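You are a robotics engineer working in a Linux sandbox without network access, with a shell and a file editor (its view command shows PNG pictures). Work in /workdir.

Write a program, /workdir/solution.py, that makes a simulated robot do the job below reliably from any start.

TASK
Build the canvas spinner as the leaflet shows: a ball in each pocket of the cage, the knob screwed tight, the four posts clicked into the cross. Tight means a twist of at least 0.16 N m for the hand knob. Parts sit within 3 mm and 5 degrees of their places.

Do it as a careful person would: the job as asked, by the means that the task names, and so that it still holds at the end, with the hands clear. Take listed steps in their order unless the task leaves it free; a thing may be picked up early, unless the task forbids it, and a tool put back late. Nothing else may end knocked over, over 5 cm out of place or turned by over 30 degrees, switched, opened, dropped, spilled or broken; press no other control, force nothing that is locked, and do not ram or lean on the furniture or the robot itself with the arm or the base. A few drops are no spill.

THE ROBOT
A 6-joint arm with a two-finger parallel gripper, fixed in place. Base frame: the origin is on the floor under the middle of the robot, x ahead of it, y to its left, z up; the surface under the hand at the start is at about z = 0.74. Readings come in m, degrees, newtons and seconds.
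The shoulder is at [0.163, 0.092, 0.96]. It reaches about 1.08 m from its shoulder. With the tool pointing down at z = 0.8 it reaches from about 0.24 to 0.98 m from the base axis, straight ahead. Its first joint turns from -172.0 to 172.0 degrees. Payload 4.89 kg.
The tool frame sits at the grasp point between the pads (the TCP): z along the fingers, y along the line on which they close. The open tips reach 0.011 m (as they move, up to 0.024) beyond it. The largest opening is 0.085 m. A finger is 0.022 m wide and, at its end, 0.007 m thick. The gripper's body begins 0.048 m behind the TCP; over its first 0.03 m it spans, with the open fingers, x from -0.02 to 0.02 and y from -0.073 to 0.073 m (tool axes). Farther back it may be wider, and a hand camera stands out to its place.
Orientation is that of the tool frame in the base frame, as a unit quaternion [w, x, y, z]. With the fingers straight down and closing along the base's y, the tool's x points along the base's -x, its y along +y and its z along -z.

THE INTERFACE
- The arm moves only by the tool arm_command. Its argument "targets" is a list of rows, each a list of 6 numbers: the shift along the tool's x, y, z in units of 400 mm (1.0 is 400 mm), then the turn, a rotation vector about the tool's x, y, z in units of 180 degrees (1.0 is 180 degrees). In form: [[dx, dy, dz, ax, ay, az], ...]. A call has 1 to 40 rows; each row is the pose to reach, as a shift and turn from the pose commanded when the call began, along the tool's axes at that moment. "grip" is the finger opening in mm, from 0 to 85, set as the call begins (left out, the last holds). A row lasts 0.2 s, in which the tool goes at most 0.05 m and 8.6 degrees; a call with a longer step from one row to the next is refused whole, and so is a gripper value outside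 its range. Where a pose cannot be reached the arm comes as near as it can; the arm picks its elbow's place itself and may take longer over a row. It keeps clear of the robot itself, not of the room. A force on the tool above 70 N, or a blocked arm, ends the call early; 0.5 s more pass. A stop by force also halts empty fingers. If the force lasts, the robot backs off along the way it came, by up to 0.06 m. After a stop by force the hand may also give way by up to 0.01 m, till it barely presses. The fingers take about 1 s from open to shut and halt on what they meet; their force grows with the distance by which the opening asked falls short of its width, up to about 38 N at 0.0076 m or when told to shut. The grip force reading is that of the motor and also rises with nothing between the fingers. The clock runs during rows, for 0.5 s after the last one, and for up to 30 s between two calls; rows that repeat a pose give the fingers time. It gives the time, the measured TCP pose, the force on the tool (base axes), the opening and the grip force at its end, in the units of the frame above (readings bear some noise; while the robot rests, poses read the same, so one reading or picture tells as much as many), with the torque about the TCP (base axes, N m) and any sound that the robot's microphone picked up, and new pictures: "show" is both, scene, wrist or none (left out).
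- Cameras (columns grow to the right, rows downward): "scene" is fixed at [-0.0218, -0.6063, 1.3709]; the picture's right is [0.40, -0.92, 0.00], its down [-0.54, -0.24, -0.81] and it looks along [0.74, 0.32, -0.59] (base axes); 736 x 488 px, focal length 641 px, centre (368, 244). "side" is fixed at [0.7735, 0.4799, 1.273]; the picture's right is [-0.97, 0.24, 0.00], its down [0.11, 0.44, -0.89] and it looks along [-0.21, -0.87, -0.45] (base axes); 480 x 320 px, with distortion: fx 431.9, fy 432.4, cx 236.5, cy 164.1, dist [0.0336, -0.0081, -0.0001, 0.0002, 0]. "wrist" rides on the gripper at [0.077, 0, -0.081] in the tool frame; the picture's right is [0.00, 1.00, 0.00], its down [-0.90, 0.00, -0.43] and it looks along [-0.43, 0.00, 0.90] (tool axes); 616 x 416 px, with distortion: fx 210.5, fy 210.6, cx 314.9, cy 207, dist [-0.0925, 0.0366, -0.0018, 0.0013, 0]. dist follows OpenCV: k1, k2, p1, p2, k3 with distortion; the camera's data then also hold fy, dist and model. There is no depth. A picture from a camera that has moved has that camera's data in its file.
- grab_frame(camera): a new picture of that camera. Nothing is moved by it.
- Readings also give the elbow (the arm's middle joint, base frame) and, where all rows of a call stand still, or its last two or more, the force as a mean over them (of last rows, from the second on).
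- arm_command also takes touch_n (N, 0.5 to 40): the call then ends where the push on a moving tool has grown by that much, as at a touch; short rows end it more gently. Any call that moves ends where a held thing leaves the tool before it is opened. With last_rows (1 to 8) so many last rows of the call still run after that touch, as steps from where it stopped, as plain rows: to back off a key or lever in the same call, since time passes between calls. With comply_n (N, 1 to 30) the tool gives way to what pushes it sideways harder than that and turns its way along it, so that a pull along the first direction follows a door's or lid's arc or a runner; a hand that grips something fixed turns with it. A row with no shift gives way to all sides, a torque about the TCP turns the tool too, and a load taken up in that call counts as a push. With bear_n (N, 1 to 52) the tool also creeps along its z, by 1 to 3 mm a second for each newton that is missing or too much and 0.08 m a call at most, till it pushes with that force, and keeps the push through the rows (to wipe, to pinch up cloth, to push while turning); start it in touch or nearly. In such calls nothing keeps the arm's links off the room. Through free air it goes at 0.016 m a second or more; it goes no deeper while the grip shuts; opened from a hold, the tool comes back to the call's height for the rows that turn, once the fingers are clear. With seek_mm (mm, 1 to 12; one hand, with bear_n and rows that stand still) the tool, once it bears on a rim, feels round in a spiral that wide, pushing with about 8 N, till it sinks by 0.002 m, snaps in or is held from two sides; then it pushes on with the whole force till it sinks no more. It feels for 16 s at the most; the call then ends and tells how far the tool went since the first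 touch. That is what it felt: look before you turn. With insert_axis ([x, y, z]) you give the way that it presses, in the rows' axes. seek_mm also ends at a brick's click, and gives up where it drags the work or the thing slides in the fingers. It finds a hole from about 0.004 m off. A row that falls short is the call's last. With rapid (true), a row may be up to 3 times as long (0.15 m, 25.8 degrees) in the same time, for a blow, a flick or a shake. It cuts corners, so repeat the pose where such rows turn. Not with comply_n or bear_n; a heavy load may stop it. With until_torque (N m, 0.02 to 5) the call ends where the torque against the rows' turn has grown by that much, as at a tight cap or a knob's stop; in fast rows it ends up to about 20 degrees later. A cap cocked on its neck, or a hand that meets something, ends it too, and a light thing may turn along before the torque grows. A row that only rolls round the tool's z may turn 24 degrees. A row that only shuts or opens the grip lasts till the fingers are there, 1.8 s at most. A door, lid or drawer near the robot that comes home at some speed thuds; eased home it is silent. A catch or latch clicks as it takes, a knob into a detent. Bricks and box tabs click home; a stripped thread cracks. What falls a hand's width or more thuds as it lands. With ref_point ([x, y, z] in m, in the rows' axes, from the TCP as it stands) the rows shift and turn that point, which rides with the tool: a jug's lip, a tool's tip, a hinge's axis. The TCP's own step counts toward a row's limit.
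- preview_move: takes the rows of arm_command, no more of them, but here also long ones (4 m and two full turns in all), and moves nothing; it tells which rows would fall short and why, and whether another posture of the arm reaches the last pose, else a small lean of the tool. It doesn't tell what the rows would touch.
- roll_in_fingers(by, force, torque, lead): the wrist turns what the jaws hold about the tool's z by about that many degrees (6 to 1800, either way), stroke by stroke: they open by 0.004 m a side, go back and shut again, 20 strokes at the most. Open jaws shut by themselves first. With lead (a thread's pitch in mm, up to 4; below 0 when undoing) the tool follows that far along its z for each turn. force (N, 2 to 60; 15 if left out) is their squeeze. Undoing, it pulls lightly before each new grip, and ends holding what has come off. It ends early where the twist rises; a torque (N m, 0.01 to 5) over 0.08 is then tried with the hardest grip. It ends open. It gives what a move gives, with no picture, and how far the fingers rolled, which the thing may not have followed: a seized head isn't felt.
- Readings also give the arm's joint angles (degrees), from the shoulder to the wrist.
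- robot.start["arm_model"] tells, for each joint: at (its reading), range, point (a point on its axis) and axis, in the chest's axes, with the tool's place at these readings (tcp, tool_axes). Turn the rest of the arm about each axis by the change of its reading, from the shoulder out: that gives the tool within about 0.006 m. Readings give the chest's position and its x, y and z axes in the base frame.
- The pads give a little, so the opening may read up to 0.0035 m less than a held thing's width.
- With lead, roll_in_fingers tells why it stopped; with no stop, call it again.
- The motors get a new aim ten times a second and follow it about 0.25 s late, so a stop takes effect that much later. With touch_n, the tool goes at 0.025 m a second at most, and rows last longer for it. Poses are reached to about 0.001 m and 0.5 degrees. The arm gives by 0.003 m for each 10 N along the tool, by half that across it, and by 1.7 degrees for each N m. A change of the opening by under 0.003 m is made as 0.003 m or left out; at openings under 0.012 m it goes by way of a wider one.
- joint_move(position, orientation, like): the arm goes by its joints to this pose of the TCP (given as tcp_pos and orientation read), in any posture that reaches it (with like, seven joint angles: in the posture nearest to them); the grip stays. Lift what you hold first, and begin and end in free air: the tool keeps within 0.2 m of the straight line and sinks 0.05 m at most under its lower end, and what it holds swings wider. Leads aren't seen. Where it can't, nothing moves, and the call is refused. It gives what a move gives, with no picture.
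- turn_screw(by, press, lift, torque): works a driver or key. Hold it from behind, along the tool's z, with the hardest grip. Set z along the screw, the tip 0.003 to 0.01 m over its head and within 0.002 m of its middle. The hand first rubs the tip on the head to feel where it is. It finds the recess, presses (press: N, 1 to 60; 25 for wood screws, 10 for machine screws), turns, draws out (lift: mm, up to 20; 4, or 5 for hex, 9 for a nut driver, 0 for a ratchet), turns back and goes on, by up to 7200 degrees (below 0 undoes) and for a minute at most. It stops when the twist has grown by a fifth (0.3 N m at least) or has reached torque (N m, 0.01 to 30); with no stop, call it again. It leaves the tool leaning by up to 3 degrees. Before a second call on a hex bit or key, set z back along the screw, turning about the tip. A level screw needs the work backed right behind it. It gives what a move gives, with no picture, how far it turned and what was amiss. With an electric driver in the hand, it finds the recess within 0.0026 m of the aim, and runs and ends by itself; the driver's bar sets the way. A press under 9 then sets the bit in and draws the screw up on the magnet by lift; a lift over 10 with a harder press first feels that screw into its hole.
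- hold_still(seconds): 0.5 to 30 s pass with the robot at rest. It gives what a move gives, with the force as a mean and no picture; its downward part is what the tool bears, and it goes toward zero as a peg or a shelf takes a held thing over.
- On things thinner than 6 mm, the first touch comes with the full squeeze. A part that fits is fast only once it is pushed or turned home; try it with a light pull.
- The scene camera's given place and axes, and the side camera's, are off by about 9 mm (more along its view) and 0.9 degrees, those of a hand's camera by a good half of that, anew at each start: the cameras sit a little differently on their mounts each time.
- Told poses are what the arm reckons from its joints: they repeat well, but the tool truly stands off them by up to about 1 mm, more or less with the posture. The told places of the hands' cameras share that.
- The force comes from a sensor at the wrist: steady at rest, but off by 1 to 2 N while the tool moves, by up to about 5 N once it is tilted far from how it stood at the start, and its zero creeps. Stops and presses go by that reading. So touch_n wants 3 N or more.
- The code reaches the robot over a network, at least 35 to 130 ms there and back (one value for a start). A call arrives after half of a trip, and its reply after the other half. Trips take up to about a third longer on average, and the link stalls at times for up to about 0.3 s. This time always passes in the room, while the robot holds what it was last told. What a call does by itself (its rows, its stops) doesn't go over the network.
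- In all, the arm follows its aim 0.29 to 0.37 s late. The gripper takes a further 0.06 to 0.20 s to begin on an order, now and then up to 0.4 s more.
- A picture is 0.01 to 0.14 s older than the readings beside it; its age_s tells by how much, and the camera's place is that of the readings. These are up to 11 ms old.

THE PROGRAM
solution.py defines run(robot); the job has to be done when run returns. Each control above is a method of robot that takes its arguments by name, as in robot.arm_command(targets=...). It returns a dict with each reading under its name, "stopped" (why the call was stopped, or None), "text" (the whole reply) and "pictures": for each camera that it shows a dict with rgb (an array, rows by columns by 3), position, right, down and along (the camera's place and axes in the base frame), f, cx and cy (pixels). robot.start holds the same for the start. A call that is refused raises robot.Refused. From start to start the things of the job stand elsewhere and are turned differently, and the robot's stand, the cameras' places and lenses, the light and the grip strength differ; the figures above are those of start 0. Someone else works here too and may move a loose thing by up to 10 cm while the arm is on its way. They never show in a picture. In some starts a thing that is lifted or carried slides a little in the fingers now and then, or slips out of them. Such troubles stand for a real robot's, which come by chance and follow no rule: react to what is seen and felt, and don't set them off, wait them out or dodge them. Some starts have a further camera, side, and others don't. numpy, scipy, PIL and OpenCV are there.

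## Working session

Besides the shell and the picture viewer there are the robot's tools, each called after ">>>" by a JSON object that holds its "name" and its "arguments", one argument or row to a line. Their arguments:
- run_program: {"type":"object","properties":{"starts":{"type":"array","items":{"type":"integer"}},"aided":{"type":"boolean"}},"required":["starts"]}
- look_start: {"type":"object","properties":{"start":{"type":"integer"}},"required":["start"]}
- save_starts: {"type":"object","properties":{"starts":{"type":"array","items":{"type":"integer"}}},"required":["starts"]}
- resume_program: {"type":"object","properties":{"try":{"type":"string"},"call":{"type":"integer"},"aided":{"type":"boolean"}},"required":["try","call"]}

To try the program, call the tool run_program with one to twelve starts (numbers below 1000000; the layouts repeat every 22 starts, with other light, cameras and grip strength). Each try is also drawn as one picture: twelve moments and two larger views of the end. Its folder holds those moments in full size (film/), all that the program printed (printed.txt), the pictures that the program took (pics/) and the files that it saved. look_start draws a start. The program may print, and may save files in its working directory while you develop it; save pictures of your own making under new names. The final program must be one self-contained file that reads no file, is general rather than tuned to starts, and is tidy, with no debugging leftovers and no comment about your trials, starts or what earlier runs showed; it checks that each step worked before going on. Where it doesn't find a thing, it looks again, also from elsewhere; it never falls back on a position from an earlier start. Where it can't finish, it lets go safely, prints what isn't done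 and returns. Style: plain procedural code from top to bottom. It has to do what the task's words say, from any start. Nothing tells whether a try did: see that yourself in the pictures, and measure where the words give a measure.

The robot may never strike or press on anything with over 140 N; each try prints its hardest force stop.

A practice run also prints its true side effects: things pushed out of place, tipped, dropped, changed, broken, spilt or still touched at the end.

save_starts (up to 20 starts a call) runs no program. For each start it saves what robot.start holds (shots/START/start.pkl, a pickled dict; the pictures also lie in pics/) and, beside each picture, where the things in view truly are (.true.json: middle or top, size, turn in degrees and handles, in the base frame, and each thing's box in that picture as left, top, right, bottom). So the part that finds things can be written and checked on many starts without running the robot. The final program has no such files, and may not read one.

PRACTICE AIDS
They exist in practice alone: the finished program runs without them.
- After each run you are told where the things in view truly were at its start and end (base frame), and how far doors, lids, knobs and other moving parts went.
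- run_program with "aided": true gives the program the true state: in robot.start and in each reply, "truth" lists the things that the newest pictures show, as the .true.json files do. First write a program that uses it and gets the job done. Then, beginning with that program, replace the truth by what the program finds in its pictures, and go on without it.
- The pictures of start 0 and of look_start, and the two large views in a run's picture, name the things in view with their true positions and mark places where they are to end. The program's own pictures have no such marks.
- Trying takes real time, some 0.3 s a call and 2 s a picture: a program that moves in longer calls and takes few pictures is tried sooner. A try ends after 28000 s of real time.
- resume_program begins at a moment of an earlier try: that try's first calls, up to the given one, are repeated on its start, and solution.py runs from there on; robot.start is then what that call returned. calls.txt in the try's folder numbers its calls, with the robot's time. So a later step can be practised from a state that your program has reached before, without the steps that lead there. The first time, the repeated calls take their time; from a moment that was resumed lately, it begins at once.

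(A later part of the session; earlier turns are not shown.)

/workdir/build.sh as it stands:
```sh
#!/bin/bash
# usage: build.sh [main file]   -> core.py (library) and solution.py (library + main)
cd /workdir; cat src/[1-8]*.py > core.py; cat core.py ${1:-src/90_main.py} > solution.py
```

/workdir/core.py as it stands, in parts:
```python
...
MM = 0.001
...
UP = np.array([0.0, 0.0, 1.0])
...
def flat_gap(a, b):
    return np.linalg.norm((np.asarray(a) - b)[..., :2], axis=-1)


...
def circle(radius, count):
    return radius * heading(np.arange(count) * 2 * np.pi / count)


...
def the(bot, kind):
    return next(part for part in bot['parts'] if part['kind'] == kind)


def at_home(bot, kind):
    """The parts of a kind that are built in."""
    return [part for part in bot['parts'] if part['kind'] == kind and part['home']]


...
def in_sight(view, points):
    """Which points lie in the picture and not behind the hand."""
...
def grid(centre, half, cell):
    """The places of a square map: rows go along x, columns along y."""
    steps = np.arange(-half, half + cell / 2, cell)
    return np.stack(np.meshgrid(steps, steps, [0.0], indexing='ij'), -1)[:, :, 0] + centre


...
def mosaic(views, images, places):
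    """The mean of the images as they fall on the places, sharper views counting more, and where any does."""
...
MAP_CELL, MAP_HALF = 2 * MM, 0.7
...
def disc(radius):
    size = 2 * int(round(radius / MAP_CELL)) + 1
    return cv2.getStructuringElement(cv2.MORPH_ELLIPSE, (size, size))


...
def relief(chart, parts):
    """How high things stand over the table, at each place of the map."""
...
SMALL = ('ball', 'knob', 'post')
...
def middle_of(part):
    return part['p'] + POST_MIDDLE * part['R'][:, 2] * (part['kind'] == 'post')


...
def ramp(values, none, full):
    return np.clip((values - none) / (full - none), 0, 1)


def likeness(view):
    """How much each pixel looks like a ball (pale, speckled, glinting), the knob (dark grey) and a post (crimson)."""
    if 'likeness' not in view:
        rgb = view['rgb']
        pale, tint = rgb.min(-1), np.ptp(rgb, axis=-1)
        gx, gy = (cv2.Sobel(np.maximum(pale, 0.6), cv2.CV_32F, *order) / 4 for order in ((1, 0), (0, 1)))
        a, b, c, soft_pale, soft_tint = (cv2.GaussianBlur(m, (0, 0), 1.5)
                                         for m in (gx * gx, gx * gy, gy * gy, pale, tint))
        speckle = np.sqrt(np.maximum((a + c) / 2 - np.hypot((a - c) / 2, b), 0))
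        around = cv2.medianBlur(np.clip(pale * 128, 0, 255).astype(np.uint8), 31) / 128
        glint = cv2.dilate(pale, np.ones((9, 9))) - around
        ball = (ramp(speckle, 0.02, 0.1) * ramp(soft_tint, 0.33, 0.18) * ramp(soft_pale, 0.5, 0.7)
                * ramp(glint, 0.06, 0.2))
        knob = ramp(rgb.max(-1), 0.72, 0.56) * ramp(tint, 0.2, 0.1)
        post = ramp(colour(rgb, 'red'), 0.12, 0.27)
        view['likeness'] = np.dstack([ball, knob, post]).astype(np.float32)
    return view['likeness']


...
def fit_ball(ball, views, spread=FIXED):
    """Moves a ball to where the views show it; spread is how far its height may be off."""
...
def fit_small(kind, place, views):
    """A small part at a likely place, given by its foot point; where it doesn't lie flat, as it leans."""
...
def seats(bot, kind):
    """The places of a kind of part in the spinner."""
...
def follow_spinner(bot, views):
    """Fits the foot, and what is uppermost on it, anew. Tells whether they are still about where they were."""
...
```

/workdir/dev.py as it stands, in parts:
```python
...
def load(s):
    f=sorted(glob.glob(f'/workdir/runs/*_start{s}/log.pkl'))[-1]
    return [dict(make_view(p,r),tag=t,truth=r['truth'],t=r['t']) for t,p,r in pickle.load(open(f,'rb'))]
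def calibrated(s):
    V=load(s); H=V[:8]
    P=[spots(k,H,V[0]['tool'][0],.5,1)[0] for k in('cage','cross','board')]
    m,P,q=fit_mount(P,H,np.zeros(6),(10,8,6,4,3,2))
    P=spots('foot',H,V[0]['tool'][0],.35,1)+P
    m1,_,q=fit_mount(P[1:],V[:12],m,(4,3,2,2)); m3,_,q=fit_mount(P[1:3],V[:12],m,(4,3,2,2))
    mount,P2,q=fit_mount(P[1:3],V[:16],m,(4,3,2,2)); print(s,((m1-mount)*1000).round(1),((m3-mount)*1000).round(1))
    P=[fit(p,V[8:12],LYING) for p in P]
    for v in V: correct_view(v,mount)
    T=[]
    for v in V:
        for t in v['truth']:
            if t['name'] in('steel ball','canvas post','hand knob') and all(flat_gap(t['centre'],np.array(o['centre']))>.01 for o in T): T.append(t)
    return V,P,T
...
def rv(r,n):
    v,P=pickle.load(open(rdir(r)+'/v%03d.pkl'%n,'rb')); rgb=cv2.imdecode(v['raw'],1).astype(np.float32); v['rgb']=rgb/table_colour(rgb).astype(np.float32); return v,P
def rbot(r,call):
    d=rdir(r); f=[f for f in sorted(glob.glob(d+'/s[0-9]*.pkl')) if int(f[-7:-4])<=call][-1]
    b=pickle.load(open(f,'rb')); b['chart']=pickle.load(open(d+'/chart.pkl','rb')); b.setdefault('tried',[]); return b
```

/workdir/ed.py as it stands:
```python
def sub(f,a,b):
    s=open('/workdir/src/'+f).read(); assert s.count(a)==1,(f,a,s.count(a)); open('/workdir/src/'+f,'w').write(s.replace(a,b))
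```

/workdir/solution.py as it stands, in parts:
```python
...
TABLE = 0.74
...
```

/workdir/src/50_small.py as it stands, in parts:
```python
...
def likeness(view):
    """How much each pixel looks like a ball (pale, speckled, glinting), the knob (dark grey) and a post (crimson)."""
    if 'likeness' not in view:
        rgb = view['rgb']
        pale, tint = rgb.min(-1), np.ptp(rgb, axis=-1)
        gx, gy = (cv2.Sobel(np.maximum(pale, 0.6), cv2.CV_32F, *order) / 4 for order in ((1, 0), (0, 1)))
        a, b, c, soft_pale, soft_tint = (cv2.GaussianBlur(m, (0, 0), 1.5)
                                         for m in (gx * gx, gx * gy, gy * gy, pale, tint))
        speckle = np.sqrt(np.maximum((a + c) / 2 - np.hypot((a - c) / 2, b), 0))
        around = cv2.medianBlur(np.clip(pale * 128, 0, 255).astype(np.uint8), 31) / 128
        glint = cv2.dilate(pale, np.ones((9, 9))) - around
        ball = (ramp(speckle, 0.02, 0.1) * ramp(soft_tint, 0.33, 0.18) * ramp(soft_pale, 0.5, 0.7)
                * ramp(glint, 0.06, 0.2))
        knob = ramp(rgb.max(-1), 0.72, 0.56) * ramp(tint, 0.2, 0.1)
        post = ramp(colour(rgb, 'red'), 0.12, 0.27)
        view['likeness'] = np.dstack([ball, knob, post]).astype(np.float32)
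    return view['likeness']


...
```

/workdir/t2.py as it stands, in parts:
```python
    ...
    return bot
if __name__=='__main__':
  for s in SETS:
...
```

View /workdir/v/a.png

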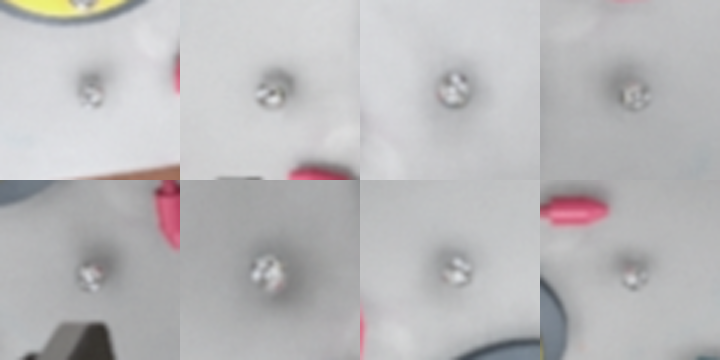

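```bash
cd /workdir && nproc && cat > t4.py <<'E'
from dev import *
import core,os,sys,multiprocessing as mp
cv2.setNumThreads(1)
def lk(view,mode):
    rgb=view['rgb']; pale,tint=rgb.min(-1),np.ptp(rgb,axis=-1)
    gx,gy=(cv2.Sobel(np.maximum(pale,.6),cv2.CV_32F,*o)/4 for o in((1,0),(0,1)))
    a,b,c,sp,st=(cv2.GaussianBlur(m,(0,0),1.5) for m in(gx*gx,gx*gy,gy*gy,pale,tint))
    speckle=np.sqrt(np.maximum((a+c)/2-np.hypot((a-c)/2,b),0))
    around=cv2.medianBlur(np.clip(pale*128,0,255).astype(np.uint8),31)/128
    g=ramp(cv2.dilate(pale,np.ones((9,9)))-around,.06,.2)
    if mode:
        k,lo,hi=mode
        g=np.maximum(g,ramp(cv2.dilate(cv2.morphologyEx(pale,cv2.MORPH_TOPHAT,np.ones((k,k))),np.ones((9,9))),lo,hi))
    view.pop('likeness',None); L=likeness(view); L[...,0]=ramp(speckle,.02,.1)*ramp(st,.33,.18)*ramp(sp,.5,.7)*g
MODES=[None,(5,.1,.25),(5,.15,.3),(3,.08,.2)]
def one(d):
    r=os.path.basename(d)
    try:
        b=rbot(r,40); V=[rv(r,n)[0] for n in(9,10,11,12)]
    except Exception as e: return None
    T=[]
    for v in V:
        for t in v['truth']:
            if t['name']=='steel ball' and all(flat_gap(t['centre'],o)>.01 for o in T): T.append(np.array(t['centre']))
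    if len(T)<5: return None
    out=[]; ch=b['chart']; big=[p for p in b['parts'] if p['kind'] not in SMALL]; small=[middle_of(p) for p in b['parts'] if p['kind'] in('post','knob')]+[the(b,'foot')['p']]
    floor=relief(ch,big); box=ndimage.find_objects(ch['table'].astype(int))[0]; places=grid(ch['centre'],MAP_HALF,MAP_CELL)[box]+floor[box][...,None]*UP
    for m in MODES:
        for v in V: lk(v,m)
        im,seen=mosaic(V,[likeness(v) for v in V],places+9*MM*UP); seen&=ch['table'][box]
        sc=np.subtract(*(cv2.GaussianBlur(im[...,0],(0,0),s/MAP_CELL) for s in(3.5*MM,.012)))
        pk=(sc>=cv2.dilate(sc,disc(8*MM)))&(sc>.28)&seen
        F=[fit_small('ball',p,V) for p in places[pk][np.argsort(-sc[pk])[:12]]]
        true=[max([f['match'] for f in F if flat_gap(f['p'],t)<.008],default=0) for t in T]
        false=[f['match'] for f in F if flat_gap(T,f['p']).min()>.014 and flat_gap(small,f['p']).min()>.016 and f['match']>.45]
        out.append((true,false))
    return r,out
if __name__=='__main__':
    D={}
    for d in sorted(glob.glob('/workdir/runs/0*')):
        if os.path.exists(d+'/s032.pkl') and os.path.exists(d+'/v012.pkl'): D[d.split('start')[-1]]=d
    R=[x for x in mp.Pool(min(6,os.cpu_count())).map(one,list(D.values())) if x]; print(len(R),'starts')
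    for k,m in enumerate(MODES):
        t=np.concatenate([o[k][0] for _,o in R]); f=np.concatenate([o[k][1] for _,o in R])
        print(m,'missed',(t<.45).sum(),'of',len(t),'low',np.sort(t)[:8].round(2),'false',len(f),np.sort(f)[::-1][:6].round(2),'outranked',sum(max(o[k][1],default=0)>min(o[k][0]) for _,o in R))
E
timeout 560 python t4.py
```

```text
2
41 starts
None missed 2 of 205 low [0.   0.44 0.54 0.6  0.61 0.62 0.64 0.64] false 10 [0.54 0.53 0.51 0.49 0.48 0.48] outranked 1
(5, 0.1, 0.25) missed 0 of 205 low [0.76 0.8  0.82 0.83 0.84 0.84 0.87 0.87] false 10 [0.85 0.7  0.54 0.53 0.5  0.49] outranked 0
(5, 0.15, 0.3) missed 0 of 205 low [0.74 0.79 0.81 0.82 0.83 0.84 0.85 0.85] false 10 [0.85 0.7  0.54 0.53 0.5  0.49] outranked 0
(3, 0.08, 0.2) missed 0 of 205 low [0.76 0.76 0.8  0.81 0.81 0.81 0.82 0.82] false 10 [0.85 0.7  0.54 0.53 0.51 0.49] outranked 0
```

```bash
cd /workdir && cat > t5.py <<'E'
from t4 import *
def pockets(d):
    r=os.path.basename(d); out=[]; ring=[]
    for f in sorted(glob.glob(d+'/v[0-9]*.pkl'))[16:75]:
        v,P=pickle.load(open(f,'rb')); b={'parts':P}
        if at_home(b,'cross'): break
        if not at_home(b,'cage') or any(not p['home'] for p in v['in the way']): continue
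        z=v['tool'][0][2]; gap=flat_gap(v['tool'][0],the(b,'foot')['p'])
        if abs(z-.91)<.003 and abs(gap-.04)<.004: sets=[int(f[-7:-4])]; ring=[]
        elif abs(z-.98)<.003:
            ring.append(int(f[-7:-4]))
            if len(ring)<4: continue
            sets,ring=ring,[]
        else: ring=[]; continue
        V=[rv(r,n)[0] for n in sets]; T=[t['centre'] for v in V for t in v['truth'] if t['name']=='steel ball']
        if not T or not follow_spinner(b,V): continue
        S=seats(b,'ball'); full=[np.linalg.norm(np.array(T)-s['p'],axis=1).min()<.006 for s in S]; M=[]
        for m in MODES:
            for v in V: lk(v,m)
            row=[]
            for s in S:
                U=[v for v in V if in_sight(v,s['p']+circle(.01,6)).all()]
                f=fit_ball(s,U) if U else None
                row.append(np.nan if f is None else f['match']*(flat_gap(f['p'],s['p'])<.004))
            M.append(row)
        out+=[(len(V),full[k],*[M[j][k] for j in range(len(MODES))]) for k in range(5)]
    return out
if __name__=='__main__':
    D=[d for d in sorted(glob.glob('/workdir/runs/0*')) if os.path.exists(d+'/s032.pkl') and int(os.path.basename(d)[:3])>=16]
    A=np.array(sum(mp.Pool(2).map(pockets,D),[]),float); A=A[~np.isnan(A).any(1)]
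    for j,m in enumerate(MODES):
        for n in(1,4):
            e=A[(A[:,0]==n)&(A[:,1]==0),2+j]; f=A[(A[:,0]==n)&(A[:,1]==1),2+j]
            print(m,n,'empty',len(e),np.sort(e)[::-1][:4].round(2),'full',len(f),np.sort(f)[:4].round(2))
E
timeout 570 python t5.py
```

```text
None 1 empty 607 [0.48 0.48 0.47 0.46] full 578 [0.87 0.88 0.88 0.89]
None 4 empty 101 [0.61 0.6  0.59 0.59] full 114 [0.   0.78 0.78 0.78]
(5, 0.1, 0.25) 1 empty 607 [0.48 0.48 0.47 0.46] full 578 [0.87 0.88 0.88 0.89]
(5, 0.1, 0.25) 4 empty 101 [0.61 0.6  0.59 0.59] full 114 [0.   0.78 0.78 0.78]
(5, 0.15, 0.3) 1 empty 607 [0.48 0.48 0.47 0.46] full 578 [0.87 0.88 0.88 0.89]
(5, 0.15, 0.3) 4 empty 101 [0.61 0.6  0.59 0.59] full 114 [0.   0.78 0.78 0.78]
(3, 0.08, 0.2) 1 empty 607 [0.48 0.48 0.47 0.46] full 578 [0.87 0.88 0.88 0.89]
(3, 0.08, 0.2) 4 empty 101 [0.61 0.6  0.59 0.59] full 114 [0.   0.78 0.78 0.78]
```

```bash
cd /workdir && python - <<'E'
from ed import sub
sub('50_small.py',"""        glint = cv2.dilate(pale, np.ones((9, 9))) - around
        ball = (ramp(speckle, 0.02, 0.1) * ramp(soft_tint, 0.33, 0.18) * ramp(soft_pale, 0.5, 0.7)
                * ramp(glint, 0.06, 0.2))
""","""        specks = cv2.morphologyEx(pale, cv2.MORPH_TOPHAT, np.ones((5, 5)))
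        brightest, sharpest = (cv2.dilate(m, np.ones((9, 9))) for m in (pale, specks))
        glint = np.maximum(ramp(brightest - around, 0.06, 0.2), ramp(sharpest, 0.15, 0.3))
        ball = ramp(speckle, 0.02, 0.1) * ramp(soft_tint, 0.33, 0.18) * ramp(soft_pale, 0.5, 0.7) * glint
""")
E
./build.sh; python lint.py; python - <<'E'
from dev import *
V=[rv('028_start370',n)[0] for n in (42,43,44,45)]
for v in V: v.pop('likeness',None)
print('ball in 370: %.2f'%fit_small('ball',np.array([.147,.588,TABLE]),V)['match'])
E
grep -c "truth\|pickle\|open(" solution.py; cp solution.py final_candidate_2.py
```

```text
unused top ['run']
long []
ball in 370: 0.74
0
```

>>> {"name": "run_program", "arguments": {
  "starts": [414,436,458,353,400,403,406,409,411,416,418,420],
  "aided": false
}}

```text
start 414: the program ran to its end; ended at 916 s after 339 calls; force stops 0; side effects: none; picture: runs/029_start414/film.png
truly, at the start (base frame, m): spinner foot middle [0.062, 0.687, 0.778], turned 45.0 degrees; ball cage middle [-0.174, 0.68, 0.748], turned -111.0 degrees; spinner cross middle [-0.023, 0.503, 0.752], turned 90.0 degrees; steel ball middle [0.221, 0.718, 0.749], turned -78.0 degrees; steel ball middle [-0.01, 0.765, 0.749], turned -99.0 degrees; steel ball middle [0.066, 0.793, 0.749], turned 58.0 degrees; steel ball middle [0.147, 0.588, 0.749], turned -37.0 degrees; steel ball middle [0.037, 0.933, 0.749], turned -11.0 degrees; hand knob middle [-0.022, 0.846, 0.747], turned 179.0 degrees; canvas post middle [0.308, 0.795, 0.749], turned -70.0 degrees; canvas post middle [0.189, 0.64, 0.749], turned 16.0 degrees; canvas post middle [0.065, 0.85, 0.749], turned -91.0 degrees; canvas post middle [0.289, 0.704, 0.749], turned -108.0 degrees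; date stamp middle [-0.375, 0.474, 0.948], turned 45.0 degrees; label card middle [-0.283, 0.311, 0.911], turned 45.0 degrees; top sink unit drawer middle [-0.406, 0.338, 0.788], slid to 0.0 (shut 0.0, open 0.475)
truly, at the end (base frame, m): spinner foot middle [0.062, 0.687, 0.778], turned 45.0 degrees; ball cage middle [0.063, 0.688, 0.77], turned -132.0 degrees; spinner cross middle [0.063, 0.687, 0.793], turned 103.0 degrees; steel ball middle [0.099, 0.708, 0.771], turned -94.0 degrees; steel ball middle [0.092, 0.662, 0.771], turned -127.0 degrees; steel ball middle [0.055, 0.727, 0.771], turned 39.0 degrees; steel ball middle [0.024, 0.692, 0.771], turned -44.0 degrees; steel ball middle [0.046, 0.652, 0.771], turned -36.0 degrees; hand knob middle [0.062, 0.687, 0.813], turned -179.0 degrees; canvas post middle [0.147, 0.707, 0.808], turned 20.0 degrees; canvas post middle [0.082, 0.604, 0.808], turned 3.0 degrees; canvas post middle [0.043, 0.771, 0.808], turned 5.0 degrees; canvas post middle [-0.021, 0.668, 0.808], turned 140.0 degrees; parts board middle [0.197, 0.822, 0.746], turned 45.0 degrees; spinner leaflet middle [-0.181, 0.93, 0.873], turned 45.0 degrees; yellow t-shirt middle [0.385, 0.904, 0.762], its own corners (two of the hem, then the upper outer ends) [[0.366, 0.852, 0.743], [0.384, 0.911, 0.742], [0.452, 0.883, 0.741], [0.273, 0.954, 0.741]], the middle of its top edge [0.393, 0.961, 0.742], 22% lying open
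truly, parts that move: top sink unit drawer slides from 0 (shut) to 475 (open) mm: 0 at the start, 0 to 0 on the way, 0 at the end
The spinner is built.

start 436: the program ran to its end; ended at 922 s after 343 calls; force stops 0; side effects: none; picture: runs/029_start436/film.png
truly, at the start (base frame, m): spinner foot middle [0.062, 0.687, 0.778], turned 45.0 degrees; ball cage middle [-0.174, 0.68, 0.748], turned -111.0 degrees; spinner cross middle [-0.023, 0.503, 0.752], turned 90.0 degrees; steel ball middle [0.221, 0.718, 0.749], turned -78.0 degrees; steel ball middle [-0.01, 0.765, 0.749], turned -99.0 degrees; steel ball middle [0.066, 0.793, 0.749], turned 58.0 degrees; steel ball middle [0.147, 0.588, 0.749], turned -37.0 degrees; steel ball middle [0.037, 0.933, 0.749], turned -11.0 degrees; hand knob middle [-0.022, 0.846, 0.747], turned 179.0 degrees; canvas post middle [0.308, 0.795, 0.749], turned -70.0 degrees; canvas post middle [0.189, 0.64, 0.749], turned 16.0 degrees; canvas post middle [0.065, 0.85, 0.749], turned -91.0 degrees; canvas post middle [0.289, 0.704, 0.749], turned -108.0 degrees
truly, at the end (base frame, m): spinner foot middle [0.062, 0.687, 0.778], turned 45.0 degrees; ball cage middle [0.063, 0.688, 0.77], turned -132.0 degrees; spinner cross middle [0.063, 0.687, 0.793], turned 106.0 degrees; steel ball middle [0.099, 0.708, 0.771], turned -91.0 degrees; steel ball middle [0.093, 0.661, 0.771], turned -111.0 degrees; steel ball middle [0.054, 0.727, 0.771], turned 41.0 degrees; steel ball middle [0.022, 0.693, 0.771], turned -42.0 degrees; steel ball middle [0.047, 0.652, 0.771], turned -34.0 degrees; hand knob middle [0.062, 0.687, 0.813], turned -177.0 degrees; canvas post middle [0.145, 0.711, 0.808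], turned 4.0 degrees; canvas post middle [-0.02, 0.664, 0.808], turned 141.0 degrees; canvas post middle [0.087, 0.605, 0.808], turned -9.0 degrees; canvas post middle [0.039, 0.77, 0.808], turned 6.0 degrees; parts board middle [0.197, 0.822, 0.746], turned 45.0 degrees; spinner leaflet middle [-0.181, 0.93, 0.873], turned 45.0 degrees; yellow t-shirt middle [0.385, 0.904, 0.762], its own corners (two of the hem, then the upper outer ends) [[0.366, 0.852, 0.743], [0.384, 0.911, 0.742], [0.452, 0.883, 0.741], [0.273, 0.954, 0.741]], the middle of its top edge [0.393, 0.961, 0.742], 22% lying open
The spinner is built.

start 458: the program ran to its end; ended at 1036 s after 369 calls; force stops 0; side effects: none; picture: runs/029_start458/film.png
truly, at the start (base frame, m): spinner foot middle [0.062, 0.687, 0.778], turned 45.0 degrees; ball cage middle [-0.174, 0.68, 0.748], turned -111.0 degrees; spinner cross middle [-0.023, 0.503, 0.752], turned 90.0 degrees; steel ball middle [0.221, 0.718, 0.749], turned -78.0 degrees; steel ball middle [-0.01, 0.765, 0.749], turned -99.0 degrees; steel ball middle [0.066, 0.793, 0.749], turned 58.0 degrees; steel ball middle [0.147, 0.588, 0.749], turned -37.0 degrees; steel ball middle [0.037, 0.933, 0.749], turned -11.0 degrees; hand knob middle [-0.022, 0.846, 0.747], turned 179.0 degrees; canvas post middle [0.308, 0.795, 0.749], turned -70.0 degrees; canvas post middle [0.189, 0.64, 0.749], turned 16.0 degrees; canvas post middle [0.065, 0.85, 0.749], turned -91.0 degrees; canvas post middle [0.289, 0.704, 0.749], turned -108.0 degrees; parts board middle [0.197, 0.822, 0.746], turned 45.0 degrees
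truly, at the end (base frame, m): spinner foot middle [0.062, 0.687, 0.778], turned 45.0 degrees; ball cage middle [0.062, 0.687, 0.77], turned -117.0 degrees; spinner cross middle [0.062, 0.687, 0.793], turned -166.0 degrees; steel ball middle [0.044, 0.723, 0.771], turned 174.0 degrees; steel ball middle [0.022, 0.682, 0.771], turned -61.0 degrees; steel ball middle [0.089, 0.716, 0.771], turned 44.0 degrees; steel ball middle [0.097, 0.67, 0.771], turned -34.0 degrees; steel ball middle [0.056, 0.648, 0.771], turned -5.0 degrees; hand knob middle [0.062, 0.687, 0.813], turned 178.0 degrees; canvas post middle [0.145, 0.709, 0.808], turned -32.0 degrees; canvas post middle [-0.022, 0.666, 0.808], turned 140.0 degrees; canvas post middle [0.083, 0.604, 0.808], turned 5.0 degrees; canvas post middle [0.04, 0.77, 0.808], turned 5.0 degrees; parts board middle [0.197, 0.822, 0.746], turned 45.0 degrees; spinner leaflet middle [-0.181, 0.93, 0.873], turned 45.0 degrees; yellow t-shirt middle [0.385, 0.904, 0.762], its own corners (two of the hem, then the upper outer ends) [[0.366, 0.852, 0.743], [0.384, 0.911, 0.742], [0.452, 0.883, 0.741], [0.273, 0.954, 0.741]], the middle of its top edge [0.393, 0.961, 0.742], 22% lying open
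Setback: the cage slipped out of the fingers
Setback: the post is not where it was seen
The spinner is built.

start 353: the program ran to its end; ended at 928 s after 345 calls; force stops 0; side effects: none; picture: runs/029_start353/film.png
truly, at the start (base frame, m): spinner foot middle [0.051, 0.794, 0.778], turned -40.0 degrees; ball cage middle [-0.126, 0.686, 0.748], turned 71.0 degrees; spinner cross middle [0.006, 0.509, 0.752], turned 144.0 degrees; steel ball middle [0.116, 0.906, 0.762], turned -48.0 degrees; steel ball middle [0.158, 0.709, 0.749], turned 105.0 degrees; steel ball middle [0.24, 0.693, 0.749], turned 36.0 degrees; steel ball middle [0.202, 0.65, 0.749], turned -27.0 degrees; steel ball middle [0.389, 0.759, 0.749], turned 9.0 degrees; hand knob middle [0.165, 0.621, 0.747], turned 6.0 degrees; canvas post middle [0.328, 0.72, 0.749], turned -79.0 degrees; canvas post middle [-0.004, 0.909, 0.749], turned 171.0 degrees; canvas post middle [0.088, 0.977, 0.749], turned -87.0 degrees; canvas post middle [0.425, 0.807, 0.749], turned 143.0 degrees; date stamp middle [-0.34, 0.509, 0.948], turned 45.0 degrees; label card middle [-0.248, 0.346, 0.911], turned 45.0 degrees; top sink unit drawer middle [-0.371, 0.373, 0.788], slid to 0.0 (shut 0.0, open 0.475)
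truly, at the end (base frame, m): spinner foot middle [0.051, 0.794, 0.778], turned -40.0 degrees; ball cage middle [0.051, 0.794, 0.77], turned 54.0 degrees; spinner cross middle [0.051, 0.794, 0.793], turned 149.0 degrees; steel ball middle [0.017, 0.77, 0.771], turned -86.0 degrees; steel ball middle [0.091, 0.793, 0.771], turned 105.0 degrees; steel ball middle [0.063, 0.756, 0.771], turned -7.0 degrees; steel ball middle [0.019, 0.817, 0.771], turned -64.0 degrees; steel ball middle [0.062, 0.832, 0.771], turned -24.0 degrees; hand knob middle [0.051, 0.794, 0.813], turned 8.0 degrees; canvas post middle [0.126, 0.75, 0.808], turned 14.0 degrees; canvas post middle [0.095, 0.868, 0.808], turned -25.0 degrees; canvas post middle [0.008, 0.719, 0.808], turned 176.0 degrees; canvas post middle [-0.023, 0.837, 0.808], turned -175.0 degrees; parts board middle [0.218, 0.853, 0.746], turned 50.0 degrees; spinner leaflet middle [-0.146, 0.966, 0.873], turned 45.0 degrees; blue cloth middle [0.263, 1.065, 0.757], its own corners [[0.237, 1.076, 0.741], [0.284, 1.182, 0.763], [0.218, 1.049, 0.767], [0.224, 0.95, 0.742]], 31% lying open
truly, parts that move: top sink unit drawer slides from 0 (shut) to 475 (open) mm: 0 at the start, 0 to 0 on the way, 0 at the end
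The spinner is built.

start 400: the program ran to its end; ended at 896 s after 335 calls; force stops 0; side effects: none; picture: runs/029_start400/film.png
truly, at the start (base frame, m): spinner foot middle [0.22, 0.695, 0.778], turned 1.0 degrees; ball cage middle [0.035, 0.839, 0.748], turned 2.0 degrees; spinner cross middle [0.04, 0.622, 0.752], turned 45.0 degrees; steel ball middle [0.268, 0.572, 0.749], turned 42.0 degrees; steel ball middle [0.372, 0.523, 0.749], turned -33.0 degrees; steel ball middle [0.339, 0.761, 0.749], turned 157.0 degrees; steel ball middle [0.148, 0.813, 0.749], turned 113.0 degrees; steel ball middle [0.197, 0.843, 0.749], turned 163.0 degrees; hand knob middle [0.481, 0.661, 0.755], turned -33.0 degrees; canvas post middle [0.341, 0.594, 0.749], turned 18.0 degrees; canvas post middle [0.473, 0.528, 0.749], turned -104.0 degrees; canvas post middle [0.287, 0.826, 0.749], turned 4.0 degrees; canvas post middle [0.128, 0.871, 0.749], turned 60.0 degrees; parts board middle [0.428, 0.697, 0.746], turned 0.0 degrees; label card middle [-0.28, 0.67, 0.911], turned 0.0 degrees
truly, at the end (base frame, m): spinner foot middle [0.22, 0.695, 0.778], turned 1.0 degrees; ball cage middle [0.22, 0.696, 0.77], turned -19.0 degrees; spinner cross middle [0.22, 0.696, 0.793], turned 103.0 degrees; steel ball middle [0.232, 0.657, 0.771], turned 0.0 degrees; steel ball middle [0.189, 0.673, 0.771], turned -74.0 degrees; steel ball middle [0.233, 0.734, 0.771], turned 123.0 degrees; steel ball middle [0.261, 0.696, 0.771], turned 112.0 degrees; steel ball middle [0.189, 0.719, 0.771], turned 126.0 degrees; hand knob middle [0.22, 0.695, 0.813], turned -21.0 degrees; canvas post middle [0.303, 0.715, 0.808], turned -2.0 degrees; canvas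 post middle [0.136, 0.676, 0.808], turned 142.0 degrees; canvas post middle [0.2, 0.779, 0.808], turned 155.0 degrees; canvas post middle [0.239, 0.612, 0.808], turned -12.0 degrees; parts board middle [0.428, 0.697, 0.746], turned 0.0 degrees; spinner leaflet middle [0.23, 1.036, 0.873], turned 0.0 degrees; blue cloth middle [0.589, 0.817, 0.757], its own corners [[0.579, 0.842, 0.741], [0.687, 0.884, 0.763], [0.546, 0.837, 0.767], [0.48, 0.763, 0.742]], 31% lying open
The spinner is built.

start 403: the program ran to its end; ended at 938 s after 348 calls; force stops 0; side effects: none; picture: runs/029_start403/film.png
truly, at the start (base frame, m): spinner foot middle [0.559, 0.451, 0.778], turned -5.0 degrees; ball cage middle [0.369, 0.599, 0.748], turned -26.0 degrees; spinner cross middle [0.39, 0.372, 0.752], turned 45.0 degrees; steel ball middle [0.618, 0.315, 0.749], turned 124.0 degrees; steel ball middle [0.791, 0.629, 0.749], turned -30.0 degrees; steel ball middle [0.817, 0.296, 0.749], turned 157.0 degrees; steel ball middle [0.549, 0.612, 0.749], turned 38.0 degrees; steel ball middle [0.685, 0.465, 0.749], turned 88.0 degrees; hand knob middle [0.745, 0.273, 0.747], turned -3.0 degrees; canvas post middle [0.688, 0.408, 0.749], turned 178.0 degrees; canvas post middle [0.633, 0.63, 0.749], turned 63.0 degrees; canvas post middle [0.661, 0.571, 0.749], turned 145.0 degrees; canvas post middle [0.712, 0.619, 0.749], turned -1.0 degrees; label card middle [0.07, 0.42, 0.911], turned 0.0 degrees; date stamp middle [0.12, 0.6, 0.948], turned 0.0 degrees; top sink unit drawer middle [0.002, 0.526, 0.788], slid to 0.0 (shut 0.0, open 0.475)
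truly, at the end (base frame, m): spinner foot middle [0.559, 0.451, 0.778], turned -4.0 degrees; ball cage middle [0.559, 0.451, 0.77], turned -48.0 degrees; spinner cross middle [0.558, 0.451, 0.793], turned 46.0 degrees; steel ball middle [0.55, 0.412, 0.771], turned 83.0 degrees; steel ball middle [0.589, 0.479, 0.771], turned -34.0 degrees; steel ball middle [0.52, 0.447, 0.771], turned 74.0 degrees; steel ball middle [0.594, 0.431, 0.771], turned 39.0 degrees; steel ball middle [0.542, 0.487, 0.771], turned 69.0 degrees; hand knob middle [0.559, 0.451, 0.813], turned -4.0 degrees; canvas post middle [0.62, 0.392, 0.808], turned -20.0 degrees; canvas post middle [0.499, 0.389, 0.808], turned -53.0 degrees; canvas post middle [0.497, 0.511, 0.808], turned 113.0 degrees; canvas post middle [0.618, 0.513, 0.808], turned -20.0 degrees; parts board middle [0.777, 0.431, 0.746], turned 1.0 degrees; spinner leaflet middle [0.58, 0.786, 0.873], turned 0.0 degrees; blue cloth middle [0.939, 0.567, 0.757], its own corners [[0.929, 0.592, 0.741], [1.037, 0.634, 0.763], [0.896, 0.587, 0.767], [0.83, 0.513, 0.742]], 31% lying open
truly, parts that move: top sink unit drawer slides from 0 (shut) to 475 (open) mm: 0 at the start, 0 to 0 on the way, 0 at the end
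The spinner is built.

start 406: the program ran to its end; ended at 916 s after 344 calls; force stops 0; side effects: none; picture: runs/029_start406/film.png
truly, at the start (base frame, m): spinner foot middle [0.062, 0.617, 0.778], turned 45.0 degrees; ball cage middle [-0.175, 0.599, 0.748], turned 44.0 degrees; spinner cross middle [-0.023, 0.433, 0.752], turned 90.0 degrees; steel ball middle [0.079, 0.771, 0.749], turned 45.0 degrees; steel ball middle [0.026, 0.873, 0.749], turned -143.0 degrees; steel ball middle [0.017, 0.721, 0.749], turned 136.0 degrees; steel ball middle [0.03, 0.788, 0.749], turned -137.0 degrees; steel ball middle [0.083, 0.841, 0.749], turned 47.0 degrees; hand knob middle [0.265, 0.556, 0.747], turned -10.0 degrees; canvas post middle [0.187, 0.502, 0.749], turned -17.0 degrees; canvas post middle [0.114, 0.925, 0.749], turned -3.0 degrees; canvas post middle [0.223, 0.622, 0.749], turned -177.0 degrees; canvas post middle [0.145, 0.528, 0.749], turned 109.0 degrees; parts board middle [0.197, 0.751, 0.746], turned 45.0 degrees
truly, at the end (base frame, m): spinner foot middle [0.062, 0.617, 0.778], turned 45.0 degrees; ball cage middle [0.062, 0.617, 0.77], turned 24.0 degrees; spinner cross middle [0.063, 0.616, 0.793], turned 86.0 degrees; steel ball middle [0.093, 0.643, 0.771], turned 42.0 degrees; steel ball middle [0.047, 0.654, 0.771], turned -165.0 degrees; steel ball middle [0.097, 0.596, 0.771], turned 106.0 degrees; steel ball middle [0.023, 0.613, 0.771], turned -147.0 degrees; steel ball middle [0.053, 0.579, 0.771], turned -11.0 degrees; hand knob middle [0.062, 0.617, 0.813], turned -6.0 degrees; canvas post middle [0.068, 0.702, 0.808], turned 27.0 degrees; canvas post middle [0.057, 0.53, 0.808], turned 9.0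 degrees; canvas post middle [-0.023, 0.622, 0.808], turned 172.0 degrees; canvas post middle [0.148, 0.611, 0.808], turned 19.0 degrees; parts board middle [0.197, 0.751, 0.746], turned 45.0 degrees; spinner leaflet middle [-0.181, 0.86, 0.873], turned 45.0 degrees; yellow t-shirt middle [0.385, 0.833, 0.762], its own corners (two of the hem, then the upper outer ends) [[0.366, 0.781, 0.743], [0.384, 0.84, 0.742], [0.452, 0.813, 0.741], [0.273, 0.884, 0.741]], the middle of its top edge [0.393, 0.89, 0.742], 22% lying open
The spinner is built.

start 409: the program ran to its end; ended at 883 s after 333 calls; force stops 0; side effects: none; picture: runs/029_start409/film.png
truly, at the start (base frame, m): spinner foot middle [0.032, 0.644, 0.778], turned 139.0 degrees; ball cage middle [-0.236, 0.612, 0.748], turned 49.0 degrees; spinner cross middle [-0.092, 0.421, 0.752], turned 27.0 degrees; steel ball middle [0.157, 0.584, 0.749], turned -102.0 degrees; steel ball middle [0.215, 0.597, 0.749], turned 4.0 degrees; steel ball middle [-0.207, 0.708, 0.749], turned 84.0 degrees; steel ball middle [0.221, 0.716, 0.762], turned -144.0 degrees; steel ball middle [0.179, 0.745, 0.762], turned 87.0 degrees; hand knob middle [-0.086, 0.842, 0.747], turned 33.0 degrees; canvas post middle [0.133, 0.521, 0.749], turned -119.0 degrees; canvas post middle [0.269, 0.653, 0.749], turned 32.0 degrees; canvas post middle [-0.04, 0.79, 0.749], turned -120.0 degrees; canvas post middle [0.019, 0.882, 0.749], turned -4.0 degrees
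truly, at the end (base frame, m): spinner foot middle [0.032, 0.644, 0.778], turned 139.0 degrees; ball cage middle [0.032, 0.645, 0.77], turned 24.0 degrees; spinner cross middle [0.032, 0.644, 0.793], turned 30.0 degrees; steel ball middle [-0.008, 0.64, 0.771], turned -96.0 degrees; steel ball middle [0.024, 0.606, 0.771], turned -38.0 degrees; steel ball middle [0.062, 0.671, 0.771], turned 6.0 degrees; steel ball middle [0.014, 0.682, 0.771], turned 180.0 degrees; steel ball middle [0.067, 0.625, 0.771], turned 57.0 degrees; hand knob middle [0.032, 0.644, 0.813], turned 44.0 degrees; canvas post middle [0.075, 0.569, 0.808], turned 24.0 degrees; canvas post middle [0.106, 0.687, 0.808], turned 15.0 degrees; canvas post middle [-0.011, 0.718, 0.808], turned 22.0 degrees; canvas post middle [-0.043, 0.601, 0.808], turned 141.0 degrees; parts board middle [0.126, 0.751, 0.746], turned 45.0 degrees; yellow t-shirt middle [0.315, 0.833, 0.762], its own corners (two of the hem, then the upper outer ends) [[0.295, 0.781, 0.743], [0.313, 0.84, 0.742], [0.381, 0.813, 0.741], [0.202, 0.884, 0.741]], the middle of its top edge [0.322, 0.89, 0.742], 22% lying open; blue cloth middle [0.157, 0.959, 0.757], its own corners [[0.132, 0.97, 0.741], [0.178, 1.075, 0.763], [0.112, 0.943, 0.767], [0.118, 0.844, 0.742]], 31% lying open
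The spinner is built.

start 411: the program ran to its end; ended at 901 s after 335 calls; force stops 0; side effects: none; picture: runs/029_start411/film.png
truly, at the start (base frame, m): spinner foot middle [0.523, 0.375, 0.778], turned 2.0 degrees; ball cage middle [0.35, 0.549, 0.748], turned 79.0 degrees; spinner cross middle [0.34, 0.322, 0.752], turned 45.0 degrees; steel ball middle [0.657, 0.476, 0.749], turned 89.0 degrees; steel ball middle [0.67, 0.214, 0.749], turned -103.0 degrees; steel ball middle [0.54, 0.498, 0.749], turned -131.0 degrees; steel ball middle [0.53, 0.579, 0.749], turned 41.0 degrees; steel ball middle [0.468, 0.587, 0.749], turned 147.0 degrees; hand knob middle [0.66, 0.433, 0.747], turned 63.0 degrees; canvas post middle [0.749, 0.594, 0.749], turned 146.0 degrees; canvas post middle [0.805, 0.241, 0.749], turned -59.0 degrees; canvas post middle [0.561, 0.265, 0.749], turned -164.0 degrees; canvas post middle [0.635, 0.546, 0.749], turned -74.0 degrees
truly, at the end (base frame, m): spinner foot middle [0.522, 0.375, 0.778], turned 2.0 degrees; ball cage middle [0.522, 0.375, 0.77], turned 84.0 degrees; spinner cross middle [0.522, 0.375, 0.793], turned 61.0 degrees; steel ball middle [0.482, 0.379, 0.771], turned 84.0 degrees; steel ball middle [0.514, 0.415, 0.771], turned -120.0 degrees; steel ball middle [0.552, 0.349, 0.771], turned -97.0 degrees; steel ball middle [0.557, 0.395, 0.771], turned 40.0 degrees; steel ball middle [0.506, 0.339, 0.771], turned 153.0 degrees; hand knob middle [0.522, 0.375, 0.813], turned 60.0 degrees; canvas post middle [0.597, 0.333, 0.808], turned -21.0 degrees; canvas post middle [0.447, 0.417, 0.808], turned 82.0 degrees; canvas post middle [0.564, 0.45, 0.808], turned -7.0 degrees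; canvas post middle [0.48, 0.3, 0.808], turned -45.0 degrees; parts board middle [0.72, 0.392, 0.746], turned 0.0 degrees; spinner leaflet middle [0.578, 0.734, 0.873], turned 0.0 degrees; yellow t-shirt middle [0.912, 0.317, 0.762], its own corners (two of the hem, then the upper outer ends) [[0.861, 0.294, 0.743], [0.916, 0.323, 0.742], [0.944, 0.255, 0.741], [0.868, 0.432, 0.741]], the middle of its top edge [0.957, 0.352, 0.742], 22% lying open
The spinner is built.

start 416: the program ran to its end; ended at 880 s after 334 calls; force stops 0; side effects: none; picture: runs/029_start416/film.png
truly, at the start (base frame, m): spinner foot middle [0.077, 0.608, 0.778], turned 48.0 degrees; ball cage middle [-0.202, 0.584, 0.748], turned 50.0 degrees; spinner cross middle [-0.023, 0.433, 0.752], turned 90.0 degrees; steel ball middle [0.261, 0.595, 0.749], turned 65.0 degrees; steel ball middle [-0.088, 0.731, 0.749], turned -148.0 degrees; steel ball middle [0.131, 0.702, 0.749], turned -146.0 degrees; steel ball middle [-0.008, 0.762, 0.749], turned -2.0 degrees; steel ball middle [-0.118, 0.642, 0.749], turned -178.0 degrees; hand knob middle [0.075, 0.895, 0.747], turned -61.0 degrees; canvas post middle [0.337, 0.637, 0.749], turned 142.0 degrees; canvas post middle [-0.023, 0.674, 0.749], turned 141.0 degrees; canvas post middle [0.027, 0.833, 0.749], turned 66.0 degrees; canvas post middle [0.203, 0.518, 0.749], turned 163.0 degrees
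truly, at the end (base frame, m): spinner foot middle [0.077, 0.608, 0.778], turned 48.0 degrees; ball cage middle [0.077, 0.608, 0.77], turned 54.0 degrees; spinner cross middle [0.077, 0.608, 0.793], turned 29.0 degrees; steel ball middle [0.09, 0.647, 0.771], turned 106.0 degrees; steel ball middle [0.089, 0.571, 0.771], turned -115.0 degrees; steel ball middle [0.044, 0.585, 0.771], turned -140.0 degrees; steel ball middle [0.045, 0.633, 0.771], turned 36.0 degrees; steel ball middle [0.116, 0.609, 0.771], turned -163.0 degrees; hand knob middle [0.077, 0.608, 0.813], turned -61.0 degrees; canvas post middle [0.152, 0.65, 0.808], turned 14.0 degrees; canvas post middle [0.035, 0.683, 0.808], turned 40.0 degrees; canvas post middle [0.001, 0.567, 0.808], turned 143.0 degrees; canvas post middle [0.118, 0.533, 0.808], turned -10.0 degrees; parts board middle [0.196, 0.751, 0.746], turned 45.0 degrees; spinner leaflet middle [-0.169, 0.869, 0.873], turned 45.0 degrees; yellow t-shirt middle [0.385, 0.833, 0.762], its own corners (two of the hem, then the upper outer ends) [[0.366, 0.781, 0.743], [0.384, 0.841, 0.742], [0.452, 0.813, 0.741], [0.273, 0.884, 0.741]], the middle of its top edge [0.392, 0.891, 0.742], 22% lying open
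truly, parts that move: top sink unit drawer slides from 0 (shut) to 475 (open) mm: 0 at the start, 0 to 0 on the way, 0 at the end
Setback: the cage has moved
The spinner is built.

start 418: the program ran to its end; ended at 851 s after 322 calls; force stops 0; side effects: none; picture: runs/029_start418/film.png
truly, at the start (base frame, m): spinner foot middle [0.681, -0.345, 0.778], turned -113.0 degrees; ball cage middle [0.922, -0.317, 0.748], turned -129.0 degrees; spinner cross middle [0.765, -0.185, 0.752], turned -90.0 degrees; steel ball middle [0.407, -0.414, 0.749], turned -74.0 degrees; steel ball middle [0.629, -0.466, 0.749], turned -134.0 degrees; steel ball middle [0.705, -0.6, 0.749], turned 42.0 degrees; steel ball middle [0.579, -0.649, 0.749], turned 75.0 degrees; steel ball middle [0.805, -0.415, 0.749], turned -137.0 degrees; hand knob middle [0.726, -0.521, 0.747], turned 150.0 degrees; canvas post middle [0.552, -0.42, 0.749], turned 141.0 degrees; canvas post middle [0.473, -0.518, 0.749], turned 48.0 degrees; canvas post middle [0.485, -0.337, 0.749], turned 57.0 degrees; canvas post middle [0.566, -0.239, 0.749], turned -121.0 degrees; parts board middle [0.546, -0.503, 0.746], turned -135.0 degrees; yellow t-shirt middle [0.357, -0.586, 0.762], its own corners (two of the hem, then the upper outer ends) [[0.376, -0.534, 0.743], [0.359, -0.593, 0.742], [0.29, -0.565, 0.741], [0.469, -0.636, 0.741]], the middle of its top edge [0.35, -0.643, 0.742], 22% lying open; blue cloth middle [0.515, -0.711, 0.757], its own corners [[0.54, -0.722, 0.741], [0.493, -0.828, 0.763], [0.559, -0.695, 0.767], [0.554, -0.596, 0.742]], 31% lying open
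truly, at the end (base frame, m): spinner foot middle [0.681, -0.345, 0.778], turned -113.0 degrees; ball cage middle [0.681, -0.344, 0.77], turned -132.0 degrees; spinner cross middle [0.681, -0.345, 0.793], turned -90.0 degrees; steel ball middle [0.711, -0.372, 0.771], turned -41.0 degrees; steel ball middle [0.715, -0.324, 0.771], turned -135.0 degrees; steel ball middle [0.672, -0.305, 0.771], turned 53.0 degrees; steel ball middle [0.64, -0.341, 0.771], turned 69.0 degrees; steel ball middle [0.665, -0.38, 0.771], turned -101.0 degrees; hand knob middle [0.681, -0.345, 0.813], turned 154.0 degrees; canvas post middle [0.682, -0.259, 0.808], turned 20.0 degrees; canvas post middle [0.767, -0.345, 0.808], turned 69.0 degrees; canvas post middle [0.681, -0.431, 0.808], turned -105.0 degrees; canvas post middle [0.595, -0.344, 0.808], turned -104.0 degrees; parts board middle [0.546, -0.503, 0.746], turned -135.0 degrees; spinner leaflet middle [0.897, -0.616, 0.873], turned -135.0 degrees; blue cloth middle [0.515, -0.711, 0.757], its own corners [[0.54, -0.722, 0.741], [0.493, -0.828, 0.763], [0.559, -0.695, 0.767], [0.554, -0.596, 0.742]], 31% lying open
The spinner is built.

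start 420: the program ran to its end; ended at 857 s after 311 calls; force stops 0; side effects: none; picture: runs/029_start420/film.png
truly, at the start (base frame, m): spinner foot middle [0.534, 0.328, 0.778], turned -89.0 degrees; ball cage middle [0.289, 0.517, 0.748], turned 94.0 degrees; spinner cross middle [0.339, 0.302, 0.752], turned 178.0 degrees; steel ball middle [0.386, 0.539, 0.749], turned -152.0 degrees; steel ball middle [0.577, 0.651, 0.749], turned -140.0 degrees; steel ball middle [0.641, 0.277, 0.749], turned 69.0 degrees; steel ball middle [0.461, 0.586, 0.749], turned 28.0 degrees; steel ball middle [0.356, 0.625, 0.749], turned -56.0 degrees; hand knob middle [0.58, 0.583, 0.747], turned 29.0 degrees; canvas post middle [0.577, 0.474, 0.749], turned 169.0 degrees; canvas post middle [0.723, 0.264, 0.749], turned -130.0 degrees; canvas post middle [0.471, 0.505, 0.749], turned -54.0 degrees; canvas post middle [0.494, 0.439, 0.749], turned 83.0 degrees; label card middle [-0.03, 0.42, 0.911], turned 0.0 degrees; date stamp middle [0.02, 0.6, 0.948], turned 0.0 degrees; top sink unit drawer middle [-0.098, 0.526, 0.788], slid to 0.0 (shut 0.0, open 0.475)
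truly, at the end (base frame, m): spinner foot middle [0.534, 0.328, 0.778], turned -89.0 degrees; ball cage middle [0.534, 0.328, 0.77], turned 70.0 degrees; spinner cross middle [0.534, 0.328, 0.793], turned 135.0 degrees; steel ball middle [0.51, 0.297, 0.771], turned 171.0 degrees; steel ball middle [0.496, 0.343, 0.771], turned 109.0 degrees; steel ball middle [0.557, 0.295, 0.771], turned 58.0 degrees; steel ball middle [0.536, 0.368, 0.771], turned -4.0 degrees; steel ball middle [0.574, 0.34, 0.771], turned -85.0 degrees; hand knob middle [0.534, 0.328, 0.813], turned 36.0 degrees; canvas post middle [0.473, 0.388, 0.808], turned 89.0 degrees; canvas post middle [0.595, 0.267, 0.808], turned -36.0 degrees; canvas post middle [0.473, 0.267, 0.808], turned -51.0 degrees; canvas post middle [0.594, 0.389, 0.808], turned -15.0 degrees; parts board middle [0.67, 0.442, 0.746], turned 0.0 degrees; yellow t-shirt middle [0.862, 0.367, 0.762], its own corners (two of the hem, then the upper outer ends) [[0.811, 0.343, 0.743], [0.866, 0.373, 0.742], [0.894, 0.305, 0.741], [0.818, 0.482, 0.741]], the middle of its top edge [0.907, 0.402, 0.742], 22% lying open; blue cloth middle [0.839, 0.567, 0.757], its own corners [[0.829, 0.592, 0.741], [0.937, 0.634, 0.763], [0.796, 0.587, 0.767], [0.73, 0.513, 0.742]], 31% lying open
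truly, parts that move: top sink unit drawer slides from 0 (shut) to 475 (open) mm: 0 at the start, 0 to 0 on the way, 0 at the end
The spinner is built.
```

```bash
cd /workdir && cmp solution.py final_candidate_2.py && echo same && python -c "import ast;ast.parse(open('solution.py').read());print('parses')" && wc -l solution.py && grep -nE "truth|open\(|\.true|pickle|imwrite|np\.save" solution.py; ls -d */ | head -30
```

```text
same
parses
1838 solution.py
__pycache__/
pics/
runs/
shots/
src/
start0/
v/
```

```bash
cd /workdir && ls -t runs | head -16; d=$(ls -td runs/* | head -1); ls $d | head -20
```

```text
029_start458
029_start436
029_start414
029_start406
029_start353
029_start411
029_start403
029_start416
029_start400
029_start420
029_start409
029_start418
028_start370
028_start392
028_start331
027_start392
calls.txt
film
film.png
pics
printed.txt
solution.py
```

```bash
cd /workdir && for d in runs/029_*; do cmp -s $d/solution.py solution.py && s=same || s=DIFF; echo "== $d $s"; tail -n 2 $d/printed.txt; done; ls runs/029_start458/film; echo; cat runs/029_start458/printed.txt | head -40; echo; cat runs/029_start416/printed.txt | head -40
```

```text
== runs/029_start353 same
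The spinner is built.
== runs/029_start400 same
The spinner is built.
== runs/029_start403 same
The spinner is built.
== runs/029_start406 same
The spinner is built.
== runs/029_start409 same
The spinner is built.
== runs/029_start411 same
The spinner is built.
== runs/029_start414 same
The spinner is built.
== runs/029_start416 same
Setback: the cage has moved
The spinner is built.
== runs/029_start418 same
The spinner is built.
== runs/029_start420 same
The spinner is built.
== runs/029_start436 same
The spinner is built.
== runs/029_start458 same
Setback: the post is not where it was seen
The spinner is built.
00_0s.png
01_24s.png
02_64s.png
03_98s.png
04_132s.png
05_195s.png
06_246s.png
07_357s.png
08_491s.png
09_686s.png
10_945s.png
11_1036s.png

Setback: the cage slipped out of the fingers
Setback: the post is not where it was seen
The spinner is built.

Setback: the cage has moved
The spinner is built.
```

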